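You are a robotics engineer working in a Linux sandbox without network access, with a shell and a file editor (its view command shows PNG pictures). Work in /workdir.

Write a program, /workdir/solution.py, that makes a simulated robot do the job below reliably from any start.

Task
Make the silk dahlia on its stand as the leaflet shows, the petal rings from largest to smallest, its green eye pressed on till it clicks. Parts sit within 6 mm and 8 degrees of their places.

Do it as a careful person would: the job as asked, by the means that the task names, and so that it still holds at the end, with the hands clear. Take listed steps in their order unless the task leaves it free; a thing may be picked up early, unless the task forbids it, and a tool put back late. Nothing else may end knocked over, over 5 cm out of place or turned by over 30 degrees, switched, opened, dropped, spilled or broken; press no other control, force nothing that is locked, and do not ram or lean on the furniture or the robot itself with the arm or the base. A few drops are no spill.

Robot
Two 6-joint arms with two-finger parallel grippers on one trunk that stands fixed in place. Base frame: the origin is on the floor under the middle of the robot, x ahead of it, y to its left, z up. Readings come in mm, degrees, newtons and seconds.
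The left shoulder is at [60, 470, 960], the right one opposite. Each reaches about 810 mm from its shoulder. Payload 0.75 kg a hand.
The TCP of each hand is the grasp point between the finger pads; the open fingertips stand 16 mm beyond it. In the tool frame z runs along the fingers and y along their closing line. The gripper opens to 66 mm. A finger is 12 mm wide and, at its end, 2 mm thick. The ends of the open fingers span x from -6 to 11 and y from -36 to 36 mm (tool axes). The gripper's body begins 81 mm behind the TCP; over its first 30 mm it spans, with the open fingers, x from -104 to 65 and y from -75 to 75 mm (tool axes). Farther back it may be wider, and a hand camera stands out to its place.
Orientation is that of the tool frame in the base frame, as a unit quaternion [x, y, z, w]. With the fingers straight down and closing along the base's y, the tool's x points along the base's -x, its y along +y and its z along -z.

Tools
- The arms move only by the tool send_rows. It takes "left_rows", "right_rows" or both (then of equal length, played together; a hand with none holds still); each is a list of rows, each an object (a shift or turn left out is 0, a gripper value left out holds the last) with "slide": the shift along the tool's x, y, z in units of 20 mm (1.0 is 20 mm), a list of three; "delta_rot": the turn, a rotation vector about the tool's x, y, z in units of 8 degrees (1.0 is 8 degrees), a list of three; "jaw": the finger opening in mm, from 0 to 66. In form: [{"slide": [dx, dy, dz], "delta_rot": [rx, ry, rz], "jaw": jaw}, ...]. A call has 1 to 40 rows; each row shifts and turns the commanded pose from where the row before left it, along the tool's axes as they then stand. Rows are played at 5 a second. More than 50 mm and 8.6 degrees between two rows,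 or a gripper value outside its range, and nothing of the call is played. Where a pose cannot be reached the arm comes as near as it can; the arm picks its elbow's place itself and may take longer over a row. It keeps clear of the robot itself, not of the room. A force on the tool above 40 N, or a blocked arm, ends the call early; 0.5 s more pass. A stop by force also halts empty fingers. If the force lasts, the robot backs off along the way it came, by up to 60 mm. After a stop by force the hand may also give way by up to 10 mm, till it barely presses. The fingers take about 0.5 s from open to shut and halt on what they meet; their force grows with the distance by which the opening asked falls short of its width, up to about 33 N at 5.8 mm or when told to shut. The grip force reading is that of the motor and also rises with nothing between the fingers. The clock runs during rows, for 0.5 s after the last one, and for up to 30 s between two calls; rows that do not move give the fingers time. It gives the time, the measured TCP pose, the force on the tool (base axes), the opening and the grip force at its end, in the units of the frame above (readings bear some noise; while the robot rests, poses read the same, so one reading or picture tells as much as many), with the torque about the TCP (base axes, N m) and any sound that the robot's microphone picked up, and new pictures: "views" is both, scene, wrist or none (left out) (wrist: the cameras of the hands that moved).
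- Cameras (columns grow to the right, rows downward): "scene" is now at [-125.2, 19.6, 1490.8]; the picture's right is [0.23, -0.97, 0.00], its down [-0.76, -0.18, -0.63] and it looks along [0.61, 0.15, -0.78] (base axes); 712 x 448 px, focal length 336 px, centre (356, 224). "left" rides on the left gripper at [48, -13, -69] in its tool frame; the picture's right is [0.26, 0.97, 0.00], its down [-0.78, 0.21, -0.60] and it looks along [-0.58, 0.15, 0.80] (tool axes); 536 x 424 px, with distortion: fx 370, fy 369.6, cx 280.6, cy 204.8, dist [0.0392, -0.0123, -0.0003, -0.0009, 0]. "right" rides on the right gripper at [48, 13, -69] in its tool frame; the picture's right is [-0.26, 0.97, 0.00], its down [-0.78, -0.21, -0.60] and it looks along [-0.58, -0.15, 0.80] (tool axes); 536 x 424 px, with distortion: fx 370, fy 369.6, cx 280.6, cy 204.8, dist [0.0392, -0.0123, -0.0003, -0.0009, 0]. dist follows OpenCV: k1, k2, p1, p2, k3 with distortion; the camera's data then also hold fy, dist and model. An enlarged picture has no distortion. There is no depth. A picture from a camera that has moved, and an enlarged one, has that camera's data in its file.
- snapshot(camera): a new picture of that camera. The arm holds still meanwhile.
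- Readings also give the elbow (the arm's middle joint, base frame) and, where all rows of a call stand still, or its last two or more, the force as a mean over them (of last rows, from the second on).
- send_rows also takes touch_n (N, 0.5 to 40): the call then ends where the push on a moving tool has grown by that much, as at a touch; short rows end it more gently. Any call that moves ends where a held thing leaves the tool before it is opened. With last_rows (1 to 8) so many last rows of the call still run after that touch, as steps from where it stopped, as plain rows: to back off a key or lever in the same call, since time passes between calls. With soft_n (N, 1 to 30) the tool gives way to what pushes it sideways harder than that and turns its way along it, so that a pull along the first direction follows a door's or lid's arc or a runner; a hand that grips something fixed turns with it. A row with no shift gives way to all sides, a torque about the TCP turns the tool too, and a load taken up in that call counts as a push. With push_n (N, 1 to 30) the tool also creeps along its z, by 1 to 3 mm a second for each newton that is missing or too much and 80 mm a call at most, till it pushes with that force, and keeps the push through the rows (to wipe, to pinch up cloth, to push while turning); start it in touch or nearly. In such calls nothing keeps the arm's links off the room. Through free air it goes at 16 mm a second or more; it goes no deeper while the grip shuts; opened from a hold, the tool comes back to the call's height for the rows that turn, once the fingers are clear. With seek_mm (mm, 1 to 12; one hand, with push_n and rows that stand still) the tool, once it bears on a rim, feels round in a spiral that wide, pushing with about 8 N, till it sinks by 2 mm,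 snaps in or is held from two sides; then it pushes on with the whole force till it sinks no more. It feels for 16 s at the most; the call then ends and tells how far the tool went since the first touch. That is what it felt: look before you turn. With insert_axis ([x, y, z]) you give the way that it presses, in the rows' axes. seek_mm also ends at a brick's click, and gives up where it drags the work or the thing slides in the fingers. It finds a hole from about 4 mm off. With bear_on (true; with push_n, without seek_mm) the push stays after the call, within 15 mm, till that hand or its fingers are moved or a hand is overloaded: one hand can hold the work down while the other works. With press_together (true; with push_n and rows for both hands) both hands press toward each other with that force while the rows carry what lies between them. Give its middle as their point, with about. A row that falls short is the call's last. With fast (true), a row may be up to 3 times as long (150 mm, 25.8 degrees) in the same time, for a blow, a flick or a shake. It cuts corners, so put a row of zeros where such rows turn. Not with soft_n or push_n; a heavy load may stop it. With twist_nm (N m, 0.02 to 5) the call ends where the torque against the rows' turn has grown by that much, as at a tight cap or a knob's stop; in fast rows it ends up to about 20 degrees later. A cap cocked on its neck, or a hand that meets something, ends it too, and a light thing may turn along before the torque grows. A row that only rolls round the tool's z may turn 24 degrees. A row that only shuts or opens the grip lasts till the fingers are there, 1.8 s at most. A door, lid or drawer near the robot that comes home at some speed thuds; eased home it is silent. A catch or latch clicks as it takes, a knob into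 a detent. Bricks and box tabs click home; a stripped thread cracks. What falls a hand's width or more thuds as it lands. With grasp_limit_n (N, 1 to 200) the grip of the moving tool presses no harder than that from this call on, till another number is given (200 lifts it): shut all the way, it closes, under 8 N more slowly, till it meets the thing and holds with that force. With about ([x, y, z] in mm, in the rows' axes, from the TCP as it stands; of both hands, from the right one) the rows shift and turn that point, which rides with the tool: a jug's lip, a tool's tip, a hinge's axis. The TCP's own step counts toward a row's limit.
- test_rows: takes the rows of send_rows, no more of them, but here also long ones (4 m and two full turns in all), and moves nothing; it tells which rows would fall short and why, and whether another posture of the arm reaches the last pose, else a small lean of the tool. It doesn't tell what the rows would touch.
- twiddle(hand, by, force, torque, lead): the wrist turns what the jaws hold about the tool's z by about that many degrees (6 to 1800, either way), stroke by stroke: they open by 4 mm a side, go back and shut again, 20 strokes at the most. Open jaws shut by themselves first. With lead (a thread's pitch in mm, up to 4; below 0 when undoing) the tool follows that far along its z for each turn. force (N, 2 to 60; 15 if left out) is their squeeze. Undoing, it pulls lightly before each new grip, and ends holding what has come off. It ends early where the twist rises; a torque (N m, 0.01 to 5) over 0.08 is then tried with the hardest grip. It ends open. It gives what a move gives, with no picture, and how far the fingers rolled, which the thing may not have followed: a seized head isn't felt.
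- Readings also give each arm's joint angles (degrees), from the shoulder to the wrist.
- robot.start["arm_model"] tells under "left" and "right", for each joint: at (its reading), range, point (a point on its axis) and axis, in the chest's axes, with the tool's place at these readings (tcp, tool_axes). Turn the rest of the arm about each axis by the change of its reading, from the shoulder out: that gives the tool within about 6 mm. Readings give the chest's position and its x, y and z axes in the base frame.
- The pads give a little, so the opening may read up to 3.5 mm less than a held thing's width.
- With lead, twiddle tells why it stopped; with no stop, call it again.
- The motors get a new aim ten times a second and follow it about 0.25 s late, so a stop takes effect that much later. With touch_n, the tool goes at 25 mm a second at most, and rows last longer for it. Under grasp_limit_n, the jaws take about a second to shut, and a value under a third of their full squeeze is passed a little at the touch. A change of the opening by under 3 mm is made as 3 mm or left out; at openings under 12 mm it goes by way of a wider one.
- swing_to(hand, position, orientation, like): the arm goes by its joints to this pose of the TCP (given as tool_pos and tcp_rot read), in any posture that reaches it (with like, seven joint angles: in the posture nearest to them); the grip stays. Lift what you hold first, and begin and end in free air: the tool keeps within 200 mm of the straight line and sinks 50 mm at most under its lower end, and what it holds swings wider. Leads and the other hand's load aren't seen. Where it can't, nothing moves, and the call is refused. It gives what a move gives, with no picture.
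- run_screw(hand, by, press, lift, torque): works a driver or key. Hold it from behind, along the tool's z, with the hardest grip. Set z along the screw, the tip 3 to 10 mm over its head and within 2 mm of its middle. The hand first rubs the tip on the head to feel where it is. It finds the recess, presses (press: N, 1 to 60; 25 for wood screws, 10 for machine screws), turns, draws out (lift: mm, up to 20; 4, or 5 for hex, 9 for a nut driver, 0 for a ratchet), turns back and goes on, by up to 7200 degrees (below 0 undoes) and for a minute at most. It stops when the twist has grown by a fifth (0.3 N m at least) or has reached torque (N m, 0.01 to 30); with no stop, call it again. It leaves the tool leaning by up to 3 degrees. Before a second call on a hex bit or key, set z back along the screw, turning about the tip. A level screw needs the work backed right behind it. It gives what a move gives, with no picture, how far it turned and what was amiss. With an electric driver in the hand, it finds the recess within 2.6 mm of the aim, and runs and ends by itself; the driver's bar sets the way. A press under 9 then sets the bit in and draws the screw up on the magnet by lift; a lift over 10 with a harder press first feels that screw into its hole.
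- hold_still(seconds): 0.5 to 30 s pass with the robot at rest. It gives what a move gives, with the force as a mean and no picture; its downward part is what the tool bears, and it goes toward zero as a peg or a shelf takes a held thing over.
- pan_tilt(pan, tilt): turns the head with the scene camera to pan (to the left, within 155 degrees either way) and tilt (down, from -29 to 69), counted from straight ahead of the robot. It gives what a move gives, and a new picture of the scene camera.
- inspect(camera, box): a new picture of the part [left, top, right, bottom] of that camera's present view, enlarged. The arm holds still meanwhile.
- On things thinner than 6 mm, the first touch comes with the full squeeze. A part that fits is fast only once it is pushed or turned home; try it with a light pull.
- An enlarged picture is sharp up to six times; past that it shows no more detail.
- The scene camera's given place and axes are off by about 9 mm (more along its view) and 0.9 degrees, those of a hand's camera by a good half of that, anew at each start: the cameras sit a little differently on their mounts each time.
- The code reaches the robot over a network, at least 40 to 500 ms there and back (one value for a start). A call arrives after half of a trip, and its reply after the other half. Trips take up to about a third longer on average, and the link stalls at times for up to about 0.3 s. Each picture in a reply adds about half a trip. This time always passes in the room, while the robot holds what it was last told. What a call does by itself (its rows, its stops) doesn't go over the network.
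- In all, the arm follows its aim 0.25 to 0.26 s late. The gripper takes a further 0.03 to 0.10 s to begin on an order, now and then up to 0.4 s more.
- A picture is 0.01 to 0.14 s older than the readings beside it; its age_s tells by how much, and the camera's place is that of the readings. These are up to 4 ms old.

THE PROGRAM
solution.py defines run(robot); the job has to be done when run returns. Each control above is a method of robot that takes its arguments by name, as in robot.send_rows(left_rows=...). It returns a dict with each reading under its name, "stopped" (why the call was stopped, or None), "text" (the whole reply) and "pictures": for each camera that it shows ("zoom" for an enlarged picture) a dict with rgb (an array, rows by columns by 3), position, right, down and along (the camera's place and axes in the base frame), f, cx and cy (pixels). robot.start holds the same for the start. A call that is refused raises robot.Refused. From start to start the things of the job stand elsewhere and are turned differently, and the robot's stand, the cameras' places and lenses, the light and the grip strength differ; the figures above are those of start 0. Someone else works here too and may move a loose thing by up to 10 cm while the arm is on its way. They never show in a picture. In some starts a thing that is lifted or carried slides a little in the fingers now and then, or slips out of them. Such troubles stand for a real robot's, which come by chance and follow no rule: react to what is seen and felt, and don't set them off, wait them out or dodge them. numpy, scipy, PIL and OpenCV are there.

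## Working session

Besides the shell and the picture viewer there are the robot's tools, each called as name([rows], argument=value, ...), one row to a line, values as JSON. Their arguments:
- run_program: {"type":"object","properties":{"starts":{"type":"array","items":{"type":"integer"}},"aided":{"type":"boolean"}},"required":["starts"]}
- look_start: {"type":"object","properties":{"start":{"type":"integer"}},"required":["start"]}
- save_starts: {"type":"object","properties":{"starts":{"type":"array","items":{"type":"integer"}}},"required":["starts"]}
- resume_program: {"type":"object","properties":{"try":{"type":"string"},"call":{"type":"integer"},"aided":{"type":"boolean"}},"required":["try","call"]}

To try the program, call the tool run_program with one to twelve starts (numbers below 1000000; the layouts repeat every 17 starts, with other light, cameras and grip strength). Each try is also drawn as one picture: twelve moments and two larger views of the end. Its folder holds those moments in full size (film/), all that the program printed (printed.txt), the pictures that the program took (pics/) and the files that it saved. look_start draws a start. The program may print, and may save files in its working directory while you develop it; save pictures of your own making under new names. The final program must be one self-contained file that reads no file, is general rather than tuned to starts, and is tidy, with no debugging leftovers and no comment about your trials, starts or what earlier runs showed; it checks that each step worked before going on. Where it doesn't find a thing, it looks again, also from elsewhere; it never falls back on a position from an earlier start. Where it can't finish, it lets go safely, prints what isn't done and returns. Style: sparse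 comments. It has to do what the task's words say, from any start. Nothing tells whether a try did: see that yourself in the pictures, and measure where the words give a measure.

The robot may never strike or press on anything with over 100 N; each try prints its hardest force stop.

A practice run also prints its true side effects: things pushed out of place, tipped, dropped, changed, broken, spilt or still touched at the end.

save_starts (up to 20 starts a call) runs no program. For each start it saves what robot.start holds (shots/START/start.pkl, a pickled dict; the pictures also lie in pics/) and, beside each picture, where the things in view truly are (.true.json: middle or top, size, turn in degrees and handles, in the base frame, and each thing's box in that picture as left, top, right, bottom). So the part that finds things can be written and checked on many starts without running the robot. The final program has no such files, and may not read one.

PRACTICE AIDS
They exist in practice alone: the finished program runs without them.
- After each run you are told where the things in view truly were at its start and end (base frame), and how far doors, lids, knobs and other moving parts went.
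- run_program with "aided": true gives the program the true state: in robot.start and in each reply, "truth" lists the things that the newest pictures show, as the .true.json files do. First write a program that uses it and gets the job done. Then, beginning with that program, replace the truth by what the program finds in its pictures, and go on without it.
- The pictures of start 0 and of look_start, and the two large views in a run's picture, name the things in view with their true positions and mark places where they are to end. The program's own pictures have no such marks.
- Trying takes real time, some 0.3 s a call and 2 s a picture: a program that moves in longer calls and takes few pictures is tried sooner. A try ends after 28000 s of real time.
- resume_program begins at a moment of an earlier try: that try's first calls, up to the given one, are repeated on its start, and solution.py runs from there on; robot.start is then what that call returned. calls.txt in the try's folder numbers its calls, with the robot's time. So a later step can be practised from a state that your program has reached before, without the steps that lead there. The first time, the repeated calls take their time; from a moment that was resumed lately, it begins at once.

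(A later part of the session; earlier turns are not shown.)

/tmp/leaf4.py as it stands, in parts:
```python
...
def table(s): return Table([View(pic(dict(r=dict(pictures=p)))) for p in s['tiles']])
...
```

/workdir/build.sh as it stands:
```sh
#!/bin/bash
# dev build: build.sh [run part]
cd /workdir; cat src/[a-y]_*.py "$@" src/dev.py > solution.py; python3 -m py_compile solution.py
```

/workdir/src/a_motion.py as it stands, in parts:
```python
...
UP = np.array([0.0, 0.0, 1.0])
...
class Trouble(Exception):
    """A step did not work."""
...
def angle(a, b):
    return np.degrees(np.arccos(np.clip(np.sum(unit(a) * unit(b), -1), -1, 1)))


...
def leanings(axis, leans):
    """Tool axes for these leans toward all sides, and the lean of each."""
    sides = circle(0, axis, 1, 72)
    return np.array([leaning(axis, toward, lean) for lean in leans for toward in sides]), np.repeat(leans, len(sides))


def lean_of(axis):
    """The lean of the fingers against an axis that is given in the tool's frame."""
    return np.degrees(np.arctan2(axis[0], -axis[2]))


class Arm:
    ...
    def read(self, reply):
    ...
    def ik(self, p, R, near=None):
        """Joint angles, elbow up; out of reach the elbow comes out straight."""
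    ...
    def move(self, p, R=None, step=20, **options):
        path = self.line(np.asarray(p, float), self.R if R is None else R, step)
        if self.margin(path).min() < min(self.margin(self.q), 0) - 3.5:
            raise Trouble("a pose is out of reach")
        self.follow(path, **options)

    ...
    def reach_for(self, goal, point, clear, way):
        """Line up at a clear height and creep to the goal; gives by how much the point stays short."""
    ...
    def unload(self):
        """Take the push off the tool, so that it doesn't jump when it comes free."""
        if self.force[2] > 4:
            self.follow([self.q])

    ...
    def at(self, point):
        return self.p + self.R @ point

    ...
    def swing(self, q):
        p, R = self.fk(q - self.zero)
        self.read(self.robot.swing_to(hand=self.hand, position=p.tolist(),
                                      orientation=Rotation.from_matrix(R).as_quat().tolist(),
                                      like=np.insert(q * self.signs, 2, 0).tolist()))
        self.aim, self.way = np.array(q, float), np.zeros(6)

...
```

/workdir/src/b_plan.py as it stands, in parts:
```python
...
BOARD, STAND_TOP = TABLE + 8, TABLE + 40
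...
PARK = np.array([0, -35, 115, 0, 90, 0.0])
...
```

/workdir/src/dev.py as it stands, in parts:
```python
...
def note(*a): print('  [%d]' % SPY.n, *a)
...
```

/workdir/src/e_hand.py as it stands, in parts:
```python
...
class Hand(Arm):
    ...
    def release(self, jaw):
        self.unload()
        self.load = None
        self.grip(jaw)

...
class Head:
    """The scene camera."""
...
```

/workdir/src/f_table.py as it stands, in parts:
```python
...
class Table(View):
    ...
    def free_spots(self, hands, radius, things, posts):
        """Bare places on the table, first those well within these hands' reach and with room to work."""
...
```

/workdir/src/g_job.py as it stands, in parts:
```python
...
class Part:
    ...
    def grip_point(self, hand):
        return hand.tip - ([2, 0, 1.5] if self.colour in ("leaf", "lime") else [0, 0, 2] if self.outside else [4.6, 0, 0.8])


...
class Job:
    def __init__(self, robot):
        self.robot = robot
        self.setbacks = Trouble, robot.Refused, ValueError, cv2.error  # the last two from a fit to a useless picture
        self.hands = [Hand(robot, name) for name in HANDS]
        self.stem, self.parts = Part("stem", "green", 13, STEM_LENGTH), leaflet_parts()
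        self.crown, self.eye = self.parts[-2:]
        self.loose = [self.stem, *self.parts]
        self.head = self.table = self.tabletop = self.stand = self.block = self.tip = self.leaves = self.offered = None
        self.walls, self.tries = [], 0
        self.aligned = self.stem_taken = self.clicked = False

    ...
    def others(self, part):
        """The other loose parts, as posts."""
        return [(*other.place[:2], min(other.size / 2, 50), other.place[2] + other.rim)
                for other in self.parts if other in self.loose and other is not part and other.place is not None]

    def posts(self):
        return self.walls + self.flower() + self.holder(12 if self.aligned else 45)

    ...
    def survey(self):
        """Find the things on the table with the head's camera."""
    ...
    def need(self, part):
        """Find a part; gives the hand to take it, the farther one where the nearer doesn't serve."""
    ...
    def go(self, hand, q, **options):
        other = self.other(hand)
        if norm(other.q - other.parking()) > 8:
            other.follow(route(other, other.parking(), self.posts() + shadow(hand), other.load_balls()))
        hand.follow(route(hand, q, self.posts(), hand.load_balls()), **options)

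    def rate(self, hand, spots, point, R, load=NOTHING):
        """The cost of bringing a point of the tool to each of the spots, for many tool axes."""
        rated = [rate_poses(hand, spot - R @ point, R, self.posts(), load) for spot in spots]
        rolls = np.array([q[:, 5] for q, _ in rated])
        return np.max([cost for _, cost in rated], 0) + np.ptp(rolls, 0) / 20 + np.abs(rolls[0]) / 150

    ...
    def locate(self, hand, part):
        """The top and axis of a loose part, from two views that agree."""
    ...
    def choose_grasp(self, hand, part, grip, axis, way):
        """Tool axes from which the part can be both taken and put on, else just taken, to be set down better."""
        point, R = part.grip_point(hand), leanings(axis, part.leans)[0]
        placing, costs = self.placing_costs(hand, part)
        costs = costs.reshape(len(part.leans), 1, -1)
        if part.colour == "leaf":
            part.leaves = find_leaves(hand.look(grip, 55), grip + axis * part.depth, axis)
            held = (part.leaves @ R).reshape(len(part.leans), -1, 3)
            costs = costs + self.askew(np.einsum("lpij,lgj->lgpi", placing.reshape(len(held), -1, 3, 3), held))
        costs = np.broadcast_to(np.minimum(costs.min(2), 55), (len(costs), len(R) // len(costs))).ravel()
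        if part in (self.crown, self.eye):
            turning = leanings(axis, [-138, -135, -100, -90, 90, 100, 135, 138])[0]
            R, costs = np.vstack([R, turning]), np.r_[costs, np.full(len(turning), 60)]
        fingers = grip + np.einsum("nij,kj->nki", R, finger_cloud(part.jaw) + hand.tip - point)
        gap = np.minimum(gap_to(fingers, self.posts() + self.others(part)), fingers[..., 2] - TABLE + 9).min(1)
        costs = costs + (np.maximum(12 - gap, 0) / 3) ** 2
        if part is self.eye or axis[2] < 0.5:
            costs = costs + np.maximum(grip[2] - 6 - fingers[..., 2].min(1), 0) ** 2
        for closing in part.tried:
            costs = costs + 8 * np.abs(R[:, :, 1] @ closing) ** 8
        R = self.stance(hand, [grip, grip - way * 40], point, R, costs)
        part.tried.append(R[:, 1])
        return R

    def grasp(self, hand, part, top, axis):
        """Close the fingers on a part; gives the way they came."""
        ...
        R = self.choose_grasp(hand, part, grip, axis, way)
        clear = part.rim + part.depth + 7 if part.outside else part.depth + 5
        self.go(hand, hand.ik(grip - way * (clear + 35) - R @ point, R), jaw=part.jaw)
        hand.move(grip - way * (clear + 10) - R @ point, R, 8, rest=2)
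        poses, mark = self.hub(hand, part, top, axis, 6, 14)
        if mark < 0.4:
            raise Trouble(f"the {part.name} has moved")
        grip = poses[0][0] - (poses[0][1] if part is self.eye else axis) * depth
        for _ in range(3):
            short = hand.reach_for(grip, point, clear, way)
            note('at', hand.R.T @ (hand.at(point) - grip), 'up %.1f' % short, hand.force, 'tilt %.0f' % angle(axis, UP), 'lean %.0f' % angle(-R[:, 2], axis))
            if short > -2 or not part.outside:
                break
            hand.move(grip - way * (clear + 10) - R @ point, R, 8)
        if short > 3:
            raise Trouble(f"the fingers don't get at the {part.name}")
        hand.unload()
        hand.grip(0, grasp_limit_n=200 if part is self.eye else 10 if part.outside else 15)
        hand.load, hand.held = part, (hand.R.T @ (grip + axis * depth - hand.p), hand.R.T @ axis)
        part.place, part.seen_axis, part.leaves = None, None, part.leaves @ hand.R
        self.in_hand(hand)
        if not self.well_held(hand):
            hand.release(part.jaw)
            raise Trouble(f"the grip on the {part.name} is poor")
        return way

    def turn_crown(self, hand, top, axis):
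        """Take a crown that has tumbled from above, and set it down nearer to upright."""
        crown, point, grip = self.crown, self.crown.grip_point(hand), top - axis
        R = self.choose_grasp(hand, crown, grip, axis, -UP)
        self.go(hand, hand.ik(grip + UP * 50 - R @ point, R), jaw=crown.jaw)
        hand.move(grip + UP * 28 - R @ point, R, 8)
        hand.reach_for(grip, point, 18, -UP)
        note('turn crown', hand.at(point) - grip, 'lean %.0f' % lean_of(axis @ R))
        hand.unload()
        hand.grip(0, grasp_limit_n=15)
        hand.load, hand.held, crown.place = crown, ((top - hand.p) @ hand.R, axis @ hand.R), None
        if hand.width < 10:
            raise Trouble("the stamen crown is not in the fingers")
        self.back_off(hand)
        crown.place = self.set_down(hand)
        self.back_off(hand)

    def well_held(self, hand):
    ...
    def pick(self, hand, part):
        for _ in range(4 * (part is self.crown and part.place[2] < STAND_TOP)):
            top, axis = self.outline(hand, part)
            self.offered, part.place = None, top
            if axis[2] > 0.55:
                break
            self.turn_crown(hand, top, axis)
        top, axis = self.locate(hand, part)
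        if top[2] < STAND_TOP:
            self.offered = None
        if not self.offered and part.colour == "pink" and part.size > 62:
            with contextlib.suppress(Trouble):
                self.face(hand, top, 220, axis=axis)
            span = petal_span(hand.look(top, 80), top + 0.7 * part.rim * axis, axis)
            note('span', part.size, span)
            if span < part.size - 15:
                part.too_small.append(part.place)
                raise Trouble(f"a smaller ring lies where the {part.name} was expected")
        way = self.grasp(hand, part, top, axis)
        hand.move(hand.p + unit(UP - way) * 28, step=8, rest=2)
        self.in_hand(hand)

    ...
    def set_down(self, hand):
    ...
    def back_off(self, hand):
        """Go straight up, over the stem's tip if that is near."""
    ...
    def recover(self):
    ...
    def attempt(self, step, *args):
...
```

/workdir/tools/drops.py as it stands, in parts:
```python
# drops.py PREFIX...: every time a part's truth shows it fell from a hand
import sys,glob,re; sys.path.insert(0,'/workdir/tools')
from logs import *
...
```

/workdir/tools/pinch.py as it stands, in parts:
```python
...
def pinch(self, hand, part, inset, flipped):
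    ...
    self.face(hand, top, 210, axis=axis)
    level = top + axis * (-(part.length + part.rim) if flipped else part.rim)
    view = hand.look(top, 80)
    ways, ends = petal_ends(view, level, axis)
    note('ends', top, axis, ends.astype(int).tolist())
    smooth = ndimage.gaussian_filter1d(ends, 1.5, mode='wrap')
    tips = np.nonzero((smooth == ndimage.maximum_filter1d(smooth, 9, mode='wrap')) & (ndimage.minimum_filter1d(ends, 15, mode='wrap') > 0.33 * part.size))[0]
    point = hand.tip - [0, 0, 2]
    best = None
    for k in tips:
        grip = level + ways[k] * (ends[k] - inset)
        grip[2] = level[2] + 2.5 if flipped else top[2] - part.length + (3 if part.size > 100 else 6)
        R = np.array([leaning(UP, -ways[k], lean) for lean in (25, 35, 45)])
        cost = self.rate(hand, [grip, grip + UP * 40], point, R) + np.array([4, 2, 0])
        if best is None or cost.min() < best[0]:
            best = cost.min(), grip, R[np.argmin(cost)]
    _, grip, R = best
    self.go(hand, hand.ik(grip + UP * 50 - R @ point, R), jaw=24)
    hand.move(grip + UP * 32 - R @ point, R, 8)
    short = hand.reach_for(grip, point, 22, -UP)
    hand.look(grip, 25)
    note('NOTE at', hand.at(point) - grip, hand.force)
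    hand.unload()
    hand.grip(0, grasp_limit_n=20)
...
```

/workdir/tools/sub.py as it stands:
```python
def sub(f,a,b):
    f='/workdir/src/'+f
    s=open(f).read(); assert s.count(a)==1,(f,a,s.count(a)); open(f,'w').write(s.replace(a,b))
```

```bash
cd /workdir; cp -r src /tmp/src_069; cat > /tmp/e.py <<'E'
import sys; sys.path.insert(0,'/workdir/tools')
from sub import sub
sub('g_job.py','''        if part in (self.crown, self.eye):
            turning''','''        if part in (self.crown, self.eye) or axis[2] < 0:
            turning''')
sub('g_job.py','''        hand.grip(0, grasp_limit_n=200 if part is self.eye else 10 if part.outside else 15)
''','''        hand.grip(0, grasp_limit_n=200 if part is self.eye else 10 if part.outside else 15)
        if hand.width < 2 and part in self.cups and top[2] > BOARD + 13:
            hand.grip(part.jaw)
            self.turn_over(hand, part, top - axis * part.length, -axis)
            raise Trouble(f"the {part.name} lay upside down")
''')
sub('g_job.py','''        self.crown, self.eye = self.parts[-2:]
''','''        self.cups, (self.crown, self.eye) = self.parts[-4:-2], self.parts[-2:]
''')
sub('g_job.py','''    def turn_crown(self, hand, top, axis):
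        """Take a crown that has tumbled from above, and set it down nearer to upright."""
        crown, point, grip = self.crown, self.crown.grip_point(hand), top - axis
        R = self.choose_grasp(hand, crown, grip, axis, -UP)
        self.go(hand, hand.ik(grip + UP * 50 - R @ point, R), jaw=crown.jaw)
        hand.move(grip + UP * 28 - R @ point, R, 8)
        hand.reach_for(grip, point, 18, -UP)
        note('turn crown', hand.at(point) - grip, 'lean %.0f' % lean_of(axis @ R))
        hand.unload()
        hand.grip(0, grasp_limit_n=15)
        hand.load, hand.held, crown.place = crown, ((top - hand.p) @ hand.R, axis @ hand.R), None
        if hand.width < 10:
            raise Trouble("the stamen crown is not in the fingers")
        self.back_off(hand)
        crown.place = self.set_down(hand)
        self.back_off(hand)
''','''    def turn_over(self, hand, part, top, axis):
        """Take a crown or a cup that has tumbled from above, and set it down nearer to upright."""
        point, grip = part.grip_point(hand), top + axis * (part.rim - 6)
        R = self.choose_grasp(hand, part, grip, axis, -UP)
        self.go(hand, hand.ik(grip + UP * 50 - R @ point, R), jaw=part.jaw)
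        hand.move(grip + UP * 28 - R @ point, R, 8)
        hand.reach_for(grip, point, 18, -UP)
        note('turn over', hand.at(point) - grip, 'lean %.0f' % lean_of(axis @ R))
        hand.unload()
        hand.grip(0, grasp_limit_n=15)
        hand.load, hand.held, part.place = part, ((top - hand.p) @ hand.R, axis @ hand.R), None
        note('width', hand.width)
        if hand.width < 10:
            raise Trouble(f"the {part.name} is not in the fingers")
        self.back_off(hand)
        part.place = self.set_down(hand)
        self.back_off(hand)
''')
sub('g_job.py','self.turn_crown(hand, top, axis)','self.turn_over(hand, part, top, axis)')
E
python3 /tmp/e.py; cat > tools/flip.py <<'E'


def truth_of(job, part):
    r = job.robot.snapshot(camera='scene')
    return [(t['centre'], t.get('tilt', 0)) for t in r['truth'] if 'ring' in t['name'] and abs(t['size'][0] - part.size) < 5]


def flip(self, part):
    hand = self.need(part)
    top, axis = self.locate(hand, part)
    leans, part.leans = part.leans, np.array([48, 45, 42])
    try:
        self.grasp(hand, part, top, axis)
    finally:
        part.leans = leans
    self.back_off(hand)
    top, axis = hand.held
    hand.held = top + axis * part.rim, -axis
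    rim, length = part.rim, part.length
    part.length, part.rim = rim + length, 0
    try:
        middle = top + axis * 5
        part.length = 10
        R = leanings(UP, np.arange(-80, 81, 2))[0][::3]
        spot = self.table.free_spots([hand], 40, self.others(part), self.posts())[0] + UP * 48
        cost = self.rate(hand, [spot, spot + UP * 40], middle, R) + angle(R @ axis, -UP)
        R = R[np.argmin(cost)]
        note('NOTE flip', angle(R @ axis, UP))
        self.go(hand, hand.ik(spot - R @ middle, R))
        hand.release(66)
    finally:
        part.rim, part.length = rim, length
    self.back_off(hand)
    self.survey()
    note('NOTE flipped', truth_of(self, part))


def work(self):
    for hand in self.hands:
        hand.swing(PARK)
    self.head = Head(self.robot)
    self.attempt(self.survey)
    for hand in self.hands:
        self.attempt(self.calibrate, hand)
    self.attempt(self.align)
    self.attempt(self.set_stem)
    def one(part):
        self.pick(self.need(part), part)
        note('NOTE picked', truth_of(self, part))
        raise StopIteration
    for part in self.cups:
        self.attempt(flip.__get__(self), part)
        try:
            self.attempt(one, part)
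        except StopIteration:
            self.recover()
        except Trouble as t:
            note('NOTE FAILED', t, truth_of(self, part))
            self.recover()
Job.work = work
E
./build.sh tools/flip.py; python3 -c "import solution" ; rm -f notes.txt
```

```text
(no output)
```

run_program(starts=[1,5,9,14], aided=true)

```text
start 1: the program ran to its end; ended at 670 s after 443 calls; force stops 0; side effects: none; picture: runs/070_start1/film.png
truly, at the start (base frame, mm): flower stand middle [397.0, -22.0, 760.0], turned 150.0 degrees; dahlia stem middle [570.0, -413.0, 837.0], turned -90.0 degrees; dahlia leaf collar middle [532.0, -295.0, 757.0], turned -90.0 degrees; dahlia leaf collar middle [599.0, -295.0, 757.0], turned -90.0 degrees; dahlia calyx middle [464.0, -254.0, 754.0], turned -90.0 degrees; petal ring middle [564.0, 324.0, 754.0], turned -108.0 degrees; petal ring middle [366.0, 146.0, 758.0], turned -164.0 degrees; petal ring middle [299.0, 351.0, 757.0], turned -160.0 degrees; petal ring middle [561.0, 175.0, 761.0], turned -135.0 degrees; petal ring middle [349.0, -265.0, 762.0], turned 27.0 degrees; petal ring middle [418.0, -447.0, 760.0], turned 105.0 degrees; stamen crown middle [523.0, -434.0, 755.0], turned 156.0 degrees; flower eye middle [593.0, -478.0, 747.0], turned -56.0 degrees; dahlia trimmings board middle [483.0, -334.0, 757.0], turned -90.0 degrees; dahlia parts board middle [452.0, 232.0, 747.0], turned -93.0 degrees
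truly, at the end (base frame, mm): flower stand middle [397.0, -22.0, 760.0], turned 150.0 degrees; dahlia stem middle [396.0, -23.0, 835.0], turned -65.0 degrees; dahlia leaf collar middle [532.0, -295.0, 757.0], turned -90.0 degrees; dahlia leaf collar middle [599.0, -295.0, 757.0], turned -90.0 degrees; dahlia calyx middle [464.0, -254.0, 754.0], turned -90.0 degrees; petal ring middle [564.0, 324.0, 754.0], turned -108.0 degrees; petal ring middle [366.0, 146.0, 758.0], turned -164.0 degrees; petal ring middle [299.0, 351.0, 757.0], turned -160.0 degrees; petal ring middle [561.0, 175.0, 761.0], turned -135.0 degrees; petal ring middle [403.0, -148.0, 754.0], turned -26.0 degrees; petal ring middle [452.0, -524.0, 752.0], turned -17.0 degrees; stamen crown middle [524.0, -434.0, 755.0], turned 156.0 degrees; flower eye middle [593.0, -478.0, 747.0], turned -56.0 degrees; dahlia trimmings board middle [483.0, -334.0, 757.0], turned -90.0 degrees

start 5: the program ran to its end; ended at 677 s after 385 calls; force stops 0; side effects: none; picture: runs/070_start5/film.png
truly, at the start (base frame, mm): flower stand middle [405.0, -38.0, 760.0], turned -141.0 degrees; dahlia stem middle [558.0, -400.0, 837.0], turned -89.0 degrees; dahlia leaf collar middle [516.0, -283.0, 757.0], turned -89.0 degrees; dahlia leaf collar middle [583.0, -281.0, 757.0], turned -89.0 degrees; dahlia calyx middle [447.0, -244.0, 754.0], turned -89.0 degrees; petal ring middle [580.0, 367.0, 754.0], turned 178.0 degrees; petal ring middle [378.0, 138.0, 758.0], turned 118.0 degrees; petal ring middle [408.0, 365.0, 760.0], turned 174.0 degrees; petal ring middle [559.0, 180.0, 761.0], turned -61.0 degrees; petal ring middle [305.0, -257.0, 756.0], turned 18.0 degrees; petal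 ring middle [366.0, -424.0, 760.0], turned -12.0 degrees; stamen crown middle [465.0, -462.0, 747.0], turned -39.0 degrees; flower eye middle [514.0, -370.0, 755.0], turned 52.0 degrees; dahlia trimmings board middle [469.0, -324.0, 757.0], turned -89.0 degrees; dahlia parts board middle [448.0, 256.0, 747.0], turned -88.0 degrees; dahlia leaflet middle [756.0, -17.0, 873.0], turned -88.0 degrees
truly, at the end (base frame, mm): flower stand middle [405.0, -38.0, 760.0], turned -141.0 degrees; dahlia stem middle [403.0, -38.0, 835.0], turned 138.0 degrees; dahlia leaf collar middle [516.0, -283.0, 757.0], turned -89.0 degrees; dahlia leaf collar middle [583.0, -281.0, 757.0], turned -89.0 degrees; dahlia calyx middle [447.0, -244.0, 754.0], turned -89.0 degrees; petal ring middle [580.0, 367.0, 754.0], turned 178.0 degrees; petal ring middle [378.0, 138.0, 758.0], turned 118.0 degrees; petal ring middle [408.0, 365.0, 760.0], turned 174.0 degrees; petal ring middle [559.0, 180.0, 761.0], turned -61.0 degrees; petal ring middle [474.0, -553.0, 754.0], turned 175.0 degrees; petal ring middle [355.0, -151.0, 752.0], turned 159.0 degrees; stamen crown middle [465.0, -462.0, 747.0], turned -39.0 degrees; flower eye middle [514.0, -370.0, 755.0], turned 52.0 degrees; dahlia trimmings board middle [469.0, -324.0, 757.0], turned -89.0 degrees; dahlia parts board middle [448.0, 256.0, 747.0], turned -88.0 degrees

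start 9: the program ran to its end; ended at 620 s after 384 calls; force stops 0; side effects: none; picture: runs/070_start9/film.png
truly, at the start (base frame, mm): flower stand middle [457.0, -10.0, 760.0], turned 129.0 degrees; dahlia stem middle [558.0, -321.0, 837.0], turned -91.0 degrees; dahlia leaf collar middle [521.0, -202.0, 757.0], turned -91.0 degrees; dahlia leaf collar middle [588.0, -203.0, 757.0], turned -91.0 degrees; dahlia calyx middle [453.0, -161.0, 754.0], turned -91.0 degrees; petal ring middle [547.0, 394.0, 754.0], turned -87.0 degrees; petal ring middle [397.0, 243.0, 758.0], turned -65.0 degrees; petal ring middle [367.0, 434.0, 760.0], turned -52.0 degrees; petal ring middle [580.0, 260.0, 761.0], turned 171.0 degrees; petal ring middle [336.0, -147.0, 762.0], turned 101.0 degrees; petal ring middle [608.0, -351.0, 760.0], turned -51.0 degrees; stamen crown middle [394.0, -346.0, 755.0], turned -153.0 degrees; flower eye middle [361.0, -231.0, 755.0], turned 22.0 degrees; dahlia trimmings board middle [472.0, -241.0, 757.0], turned -91.0 degrees; dahlia parts board middle [468.0, 334.0, 747.0], turned -87.0 degrees
truly, at the end (base frame, mm): flower stand middle [457.0, -10.0, 760.0], turned 129.0 degrees; dahlia stem middle [459.0, -10.0, 835.0], turned 107.0 degrees; dahlia leaf collar middle [521.0, -201.0, 757.0], turned -91.0 degrees; dahlia leaf collar middle [588.0, -202.0, 757.0], turned -91.0 degrees; dahlia calyx middle [454.0, -160.0, 754.0], turned -91.0 degrees; petal ring middle [547.0, 394.0, 754.0], turned -87.0 degrees; petal ring middle [397.0, 243.0, 758.0], turned -65.0 degrees; petal ring middle [367.0, 434.0, 760.0], turned -52.0 degrees; petal ring middle [580.0, 260.0, 761.0], turned 171.0 degrees; petal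 ring middle [483.0, -445.0, 754.0], turned -43.0 degrees; petal ring middle [534.0, -571.0, 752.0], turned -177.0 degrees; stamen crown middle [395.0, -346.0, 755.0], turned -153.0 degrees; flower eye middle [362.0, -231.0, 755.0], turned 22.0 degrees; dahlia parts board middle [468.0, 334.0, 747.0], turned -87.0 degrees

start 14: the program ran to its end; ended at 595 s after 346 calls; force stops 0; side effects: none; picture: runs/070_start14/film.png
truly, at the start (base frame, mm): flower stand middle [392.0, 73.0, 760.0], turned 16.0 degrees; dahlia stem middle [552.0, -258.0, 837.0], turned -90.0 degrees; dahlia leaf collar middle [327.0, -309.0, 749.0], turned -4.0 degrees; dahlia leaf collar middle [593.0, -151.0, 757.0], turned 114.0 degrees; dahlia calyx middle [497.0, -93.0, 754.0], turned -120.0 degrees; petal ring middle [599.0, 510.0, 754.0], turned -91.0 degrees; petal ring middle [384.0, 259.0, 754.0], turned -108.0 degrees; petal ring middle [335.0, 464.0, 760.0], turned -133.0 degrees; petal ring middle [581.0, 309.0, 761.0], turned 169.0 degrees; petal ring middle [303.0, -124.0, 756.0], turned 54.0 degrees; petal ring middle [360.0, -225.0, 760.0], turned -90.0 degrees; stamen crown middle [459.0, -305.0, 752.0], turned -174.0 degrees; flower eye middle [600.0, -277.0, 755.0], turned 94.0 degrees; dahlia trimmings board middle [465.0, -180.0, 757.0], turned -90.0 degrees
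truly, at the end (base frame, mm): flower stand middle [392.0, 73.0, 760.0], turned 16.0 degrees; dahlia stem middle [391.0, 73.0, 835.0], turned -17.0 degrees; dahlia leaf collar middle [327.0, -309.0, 749.0], turned -4.0 degrees; dahlia leaf collar middle [593.0, -151.0, 757.0], turned 114.0 degrees; dahlia calyx middle [497.0, -93.0, 754.0], turned -120.0 degrees; petal ring middle [599.0, 510.0, 754.0], turned -91.0 degrees; petal ring middle [384.0, 259.0, 754.0], turned -108.0 degrees; petal ring middle [335.0, 464.0, 760.0], turned -133.0 degrees; petal ring middle [581.0, 309.0, 761.0], turned 169.0 degrees; petal ring middle [454.0, -403.0, 754.0], turned -129.0 degrees; petal ring middle [579.0, -455.0, 752.0], turned -28.0 degrees; stamen crown middle [459.0, -305.0, 752.0], turned -174.0 degrees; flower eye middle [600.0, -277.0, 755.0], turned 94.0 degrees; dahlia parts board middle [474.0, 396.0, 747.0], turned -86.0 degrees
```

```bash
cd /workdir; for d in runs/070*; do echo "## $d"; sed -n '/== flip/,$p' $d/notes.txt | grep -v "  view\|in hand\|covered" | cut -c1-170; done
```

```text
## runs/070_start1
== flip ['62 mm ring']
  [257] at [ 0.19 -0.09 -0.73] up 0.7 [-2.9 -2.6  1.8] tilt 0 lean 42
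  [260] NOTE flip 108.76594749005476
  [272] NOTE flipped [([515.0, -592.0, 754.0], 0)]
== one ['62 mm ring']
  [293] TROUBLE the 62 mm ring is not where it was seen
  [308] SURVEY 62 mm ring [ 508.55 -589.49  757.  ] [ 492.69 -495.57  757.  ]
  [324] at [0.26 0.01 0.69] up -0.4 [-0.1 -0.7  1.3] tilt 0 lean 33
  [329] NOTE picked [([497.0, -497.0, 781.0], 1)]
  [334] set down 62 mm ring [ 400.5  -149.5   745.94] tilt 11
== flip ['48 mm ring']
  [371] at [ 0.07 -0.34 -0.56] up 0.5 [-3.5  0.1  1.7] tilt 0 lean 42
  [374] NOTE flip 107.492833817337
  [386] NOTE flipped [([524.0, -587.0, 752.0], 0)]
== one ['48 mm ring']
  [404] at [-0.17  0.05  0.7 ] up -0.7 [-1.3  0.4  1.7] tilt 0 lean 33
  [409] NOTE picked [([522.0, -586.0, 776.0], 0)]
  [414] set down 48 mm ring [ 450.5 -524.5  745.8] tilt 10
END calls 443 cpu 83
rss 492
## runs/070_start14
== flip ['62 mm ring']
  [192] at [ 0.04 -0.88  0.04] up -0.0 [-1.3 -3.8  0.7] tilt 36 lean 42
  [195] NOTE flip 104.89806766319023
  [207] NOTE flipped [([541.0, -467.0, 754.0], 0)]
== one ['62 mm ring']
  [226] at [-0.68  0.19  0.78] up -1.0 [-1.9 -0.1  0.7] tilt 0 lean 39
  [231] NOTE picked [([541.0, -466.0, 781.0], 0)]
  [236] set down 62 mm ring [ 450.5  -399.5   745.79] tilt 10
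== flip ['48 mm ring']
  [274] at [-0.48  0.31  0.01] up -0.3 [-3.8 -3.1  1.7] tilt 0 lean 42
  [277] NOTE flip 106.55446915525548
  [289] NOTE flipped [([567.0, -539.0, 752.0], 0)]
== one ['48 mm ring']
  [306] at [-0.51  0.46  0.39] up -0.6 [-2.1  0.2  2.5] tilt 0 lean 39
  [311] NOTE picked [([563.0, -540.0, 776.0], 2)]
  [316] set down 48 mm ring [ 575.5  -449.5   744.71] tilt 2
END calls 346 cpu 74
rss 478
## runs/070_start5
== flip ['62 mm ring']
  [236] at [0.41 0.1  0.01] up 0.3 [-2.1 -2.4  1.6] tilt 34 lean 42
  [239] NOTE flip 106.33856541867519
  [251] NOTE flipped [([574.0, -566.0, 754.0], 0)]
== one ['62 mm ring']
  [270] at [-0.2   0.22 -0.33] up 0.1 [-2.5 -0.3  1.6] tilt 0 lean 39
  [275] NOTE picked [([572.0, -568.0, 778.0], 1)]
  [280] set down 62 mm ring [ 475.5  -549.5   745.23] tilt 5
== flip ['48 mm ring']
  [316] at [0.54 0.2  0.42] up 0.1 [-3.7 -1.1  2.2] tilt 0 lean 42
  [319] NOTE flip 106.18780096635105
  [331] NOTE flipped [([621.0, -559.0, 752.0], 0)]
== one ['48 mm ring']
  [347] at [-0.42  0.51 -0.52] up 0.2 [-3.5  0.4  2. ] tilt 0 lean 36
  [352] NOTE picked [([622.0, -559.0, 782.0], 1)]
  [357] set down 48 mm ring [ 350.5 -149.5  745.9] tilt 11
END calls 385 cpu 75
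rss 468
## runs/070_start9
== flip ['62 mm ring']
  [206] at [-0.7  -0.18  0.62] up -0.9 [0.4 0.5 0.9] tilt 0 lean 42
  [209] NOTE flip 105.98918791022268
  [223] NOTE flipped [([541.0, -512.0, 754.0], 0)]
== one ['62 mm ring']
  [239] at [-0.68 -0.62 -0.32] up -0.1 [-3.1 -0.3  1.3] tilt 0 lean 36
  [244] NOTE picked [([540.0, -511.0, 783.0], 0)]
  [249] set down 62 mm ring [ 475.5  -449.5   745.77] tilt 10
== flip ['48 mm ring']
  [294] at [-1.29  0.58  1.67] up -2.1 [-0.5  0.6  1.1] tilt 0 lean 42
  [307] at [-0.61 -0.45  0.29] up -0.6 [-4.3  0.3  1. ] tilt 0 lean 42
  [310] NOTE flip 105.28554551575792
  [324] NOTE flipped [([645.0, -502.0, 752.0], 0)]
== one ['48 mm ring']
  [343] at [0.26 0.68 0.36] up -0.1 [-0.5 -0.7  0.7] tilt 0 lean 36
  [348] NOTE picked [([645.0, -503.0, 779.0], 0)]
  [353] set down 48 mm ring [ 525.5  -574.5   744.57] tilt 1
END calls 384 cpu 78
rss 510
```

```bash
cd /workdir; python3 - <<'E'
s=open('tools/flip.py').read()
s=s.replace("np.array([48, 45, 42])","np.array([54, 51, 48, 45, 42])").replace("np.arange(-80, 81, 2))[0][::3]","np.arange(-120, 121, 2))[0][::3]")
s=s.replace("""        spot = self.table.free_spots([hand], 40, self.others(part), self.posts())[0] + UP * 48
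        cost = self.rate(hand, [spot, spot + UP * 40], middle, R) + angle(R @ axis, -UP)
        R = R[np.argmin(cost)]
""","""        best = None
        for spot in self.table.free_spots([hand], 60, self.others(part), self.posts())[:12]:
            for h in (80, 100, 120):
                cost = self.rate(hand, [spot + UP * h], middle, R) + angle(R @ axis, -UP) + h / 4
                if best is None or cost.min() < best[0]:
                    best = cost.min(), spot + UP * h, R[np.argmin(cost)]
        _, spot, R = best
""").replace("note('NOTE flip', angle(R @ axis, UP))","note('NOTE flip', angle(R @ axis, UP), spot)")
s=s.replace("""        self.attempt(flip.__get__(self), part)
""","""        for _ in range(3):
            self.attempt(flip.__get__(self), part)
            if any(t[1] > 120 for t in truth_of(self, part)):
                break
""")
open('tools/flip.py','w').write(s)
E
./build.sh tools/flip.py; python3 -c "import solution" ; rm -f notes.txt
```

```text
(no output)
```

run_program(starts=[1,5,14], aided=true)

```text
start 1: the program ran to its end; ended at 1757 s after 1054 calls; force stops 0; side effects: none; picture: runs/071_start1/film.png
truly, at the start (base frame, mm): flower stand middle [397.0, -22.0, 760.0], turned 150.0 degrees; dahlia stem middle [570.0, -413.0, 837.0], turned -90.0 degrees; dahlia leaf collar middle [532.0, -295.0, 757.0], turned -90.0 degrees; dahlia leaf collar middle [599.0, -295.0, 757.0], turned -90.0 degrees; dahlia calyx middle [464.0, -254.0, 754.0], turned -90.0 degrees; petal ring middle [564.0, 324.0, 754.0], turned -108.0 degrees; petal ring middle [366.0, 146.0, 758.0], turned -164.0 degrees; petal ring middle [299.0, 351.0, 757.0], turned -160.0 degrees; petal ring middle [561.0, 175.0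, 761.0], turned -135.0 degrees; petal ring middle [349.0, -265.0, 762.0], turned 27.0 degrees; petal ring middle [418.0, -447.0, 760.0], turned 105.0 degrees; stamen crown middle [523.0, -434.0, 755.0], turned 156.0 degrees; flower eye middle [593.0, -478.0, 747.0], turned -56.0 degrees; dahlia trimmings board middle [483.0, -334.0, 757.0], turned -90.0 degrees; dahlia parts board middle [452.0, 232.0, 747.0], turned -93.0 degrees
truly, at the end (base frame, mm): flower stand middle [397.0, -22.0, 760.0], turned 150.0 degrees; dahlia stem middle [396.0, -22.0, 835.0], turned -61.0 degrees; dahlia leaf collar middle [532.0, -295.0, 757.0], turned -90.0 degrees; dahlia leaf collar middle [599.0, -295.0, 757.0], turned -90.0 degrees; dahlia calyx middle [464.0, -254.0, 754.0], turned -90.0 degrees; petal ring middle [564.0, 324.0, 754.0], turned -108.0 degrees; petal ring middle [366.0, 146.0, 758.0], turned -164.0 degrees; petal ring middle [299.0, 351.0, 757.0], turned -160.0 degrees; petal ring middle [561.0, 175.0, 761.0], turned -135.0 degrees; petal ring middle [526.0, -548.0, 754.0], turned -89.0 degrees; petal ring middle [426.0, -524.0, 752.0], turned 126.0 degrees; stamen crown middle [523.0, -437.0, 755.0], turned 155.0 degrees; flower eye middle [593.0, -478.0, 747.0], turned -56.0 degrees; dahlia trimmings board middle [483.0, -334.0, 757.0], turned -90.0 degrees

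start 5: the program ran to its end; ended at 2003 s after 1066 calls; force stops 0; side effects: none; picture: runs/071_start5/film.png
truly, at the start (base frame, mm): flower stand middle [405.0, -38.0, 760.0], turned -141.0 degrees; dahlia stem middle [558.0, -400.0, 837.0], turned -89.0 degrees; dahlia leaf collar middle [516.0, -283.0, 757.0], turned -89.0 degrees; dahlia leaf collar middle [583.0, -281.0, 757.0], turned -89.0 degrees; dahlia calyx middle [447.0, -244.0, 754.0], turned -89.0 degrees; petal ring middle [580.0, 367.0, 754.0], turned 178.0 degrees; petal ring middle [378.0, 138.0, 758.0], turned 118.0 degrees; petal ring middle [408.0, 365.0, 760.0], turned 174.0 degrees; petal ring middle [559.0, 180.0, 761.0], turned -61.0 degrees; petal ring middle [305.0, -257.0, 756.0], turned 18.0 degrees; petal ring middle [366.0, -424.0, 760.0], turned -12.0 degrees; stamen crown middle [465.0, -462.0, 747.0], turned -39.0 degrees; flower eye middle [514.0, -370.0, 755.0], turned 52.0 degrees; dahlia trimmings board middle [469.0, -324.0, 757.0], turned -89.0 degrees; dahlia parts board middle [448.0, 256.0, 747.0], turned -88.0 degrees; dahlia leaflet middle [756.0, -17.0, 873.0], turned -88.0 degrees
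truly, at the end (base frame, mm): flower stand middle [405.0, -38.0, 760.0], turned -141.0 degrees; dahlia stem middle [404.0, -39.0, 835.0], turned -29.0 degrees; dahlia leaf collar middle [516.0, -283.0, 757.0], turned -89.0 degrees; dahlia leaf collar middle [583.0, -281.0, 757.0], turned -89.0 degrees; dahlia calyx middle [447.0, -244.0, 754.0], turned -89.0 degrees; petal ring middle [580.0, 367.0, 754.0], turned 178.0 degrees; petal ring middle [378.0, 138.0, 758.0], turned 118.0 degrees; petal ring middle [408.0, 365.0, 760.0], turned 174.0 degrees; petal ring middle [559.0, 180.0, 761.0], turned -61.0 degrees; petal ring middle [521.0, -521.0, 754.0], turned 170.0 degrees; petal ring middle [380.0, -553.0, 752.0], turned -171.0 degrees; stamen crown middle [465.0, -462.0, 747.0], turned -39.0 degrees; flower eye middle [514.0, -370.0, 755.0], turned 52.0 degrees; dahlia trimmings board middle [469.0, -324.0, 757.0], turned -89.0 degrees; dahlia parts board middle [448.0, 256.0, 747.0], turned -88.0 degrees

start 14: the program ran to its end; ended at 2705 s after 1456 calls; force stops 0; side effects: none; picture: runs/071_start14/film.png
truly, at the start (base frame, mm): flower stand middle [392.0, 73.0, 760.0], turned 16.0 degrees; dahlia stem middle [552.0, -258.0, 837.0], turned -90.0 degrees; dahlia leaf collar middle [327.0, -309.0, 749.0], turned -4.0 degrees; dahlia leaf collar middle [593.0, -151.0, 757.0], turned 114.0 degrees; dahlia calyx middle [497.0, -93.0, 754.0], turned -120.0 degrees; petal ring middle [599.0, 510.0, 754.0], turned -91.0 degrees; petal ring middle [384.0, 259.0, 754.0], turned -108.0 degrees; petal ring middle [335.0, 464.0, 760.0], turned -133.0 degrees; petal ring middle [581.0, 309.0, 761.0], turned 169.0 degrees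; petal ring middle [303.0, -124.0, 756.0], turned 54.0 degrees; petal ring middle [360.0, -225.0, 760.0], turned -90.0 degrees; stamen crown middle [459.0, -305.0, 752.0], turned -174.0 degrees; flower eye middle [600.0, -277.0, 755.0], turned 94.0 degrees; dahlia trimmings board middle [465.0, -180.0, 757.0], turned -90.0 degrees
truly, at the end (base frame, mm): flower stand middle [392.0, 73.0, 760.0], turned 16.0 degrees; dahlia stem middle [392.0, 74.0, 835.0], turned -19.0 degrees; dahlia leaf collar middle [327.0, -309.0, 749.0], turned -4.0 degrees; dahlia leaf collar middle [593.0, -151.0, 757.0], turned 114.0 degrees; dahlia calyx middle [497.0, -93.0, 754.0], turned -120.0 degrees; petal ring middle [599.0, 510.0, 754.0], turned -91.0 degrees; petal ring middle [384.0, 259.0, 754.0], turned -108.0 degrees; petal ring middle [335.0, 464.0, 760.0], turned -133.0 degrees; petal ring middle [581.0, 309.0, 761.0], turned 169.0 degrees; petal ring middle [563.0, -395.0, 754.0], turned 105.0 degrees; petal ring middle [550.0, -538.0, 752.0], turned -139.0 degrees; stamen crown middle [459.0, -305.0, 752.0], turned -174.0 degrees; flower eye middle [600.0, -277.0, 755.0], turned 94.0 degrees; dahlia parts board middle [474.0, 396.0, 747.0], turned -86.0 degrees
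```

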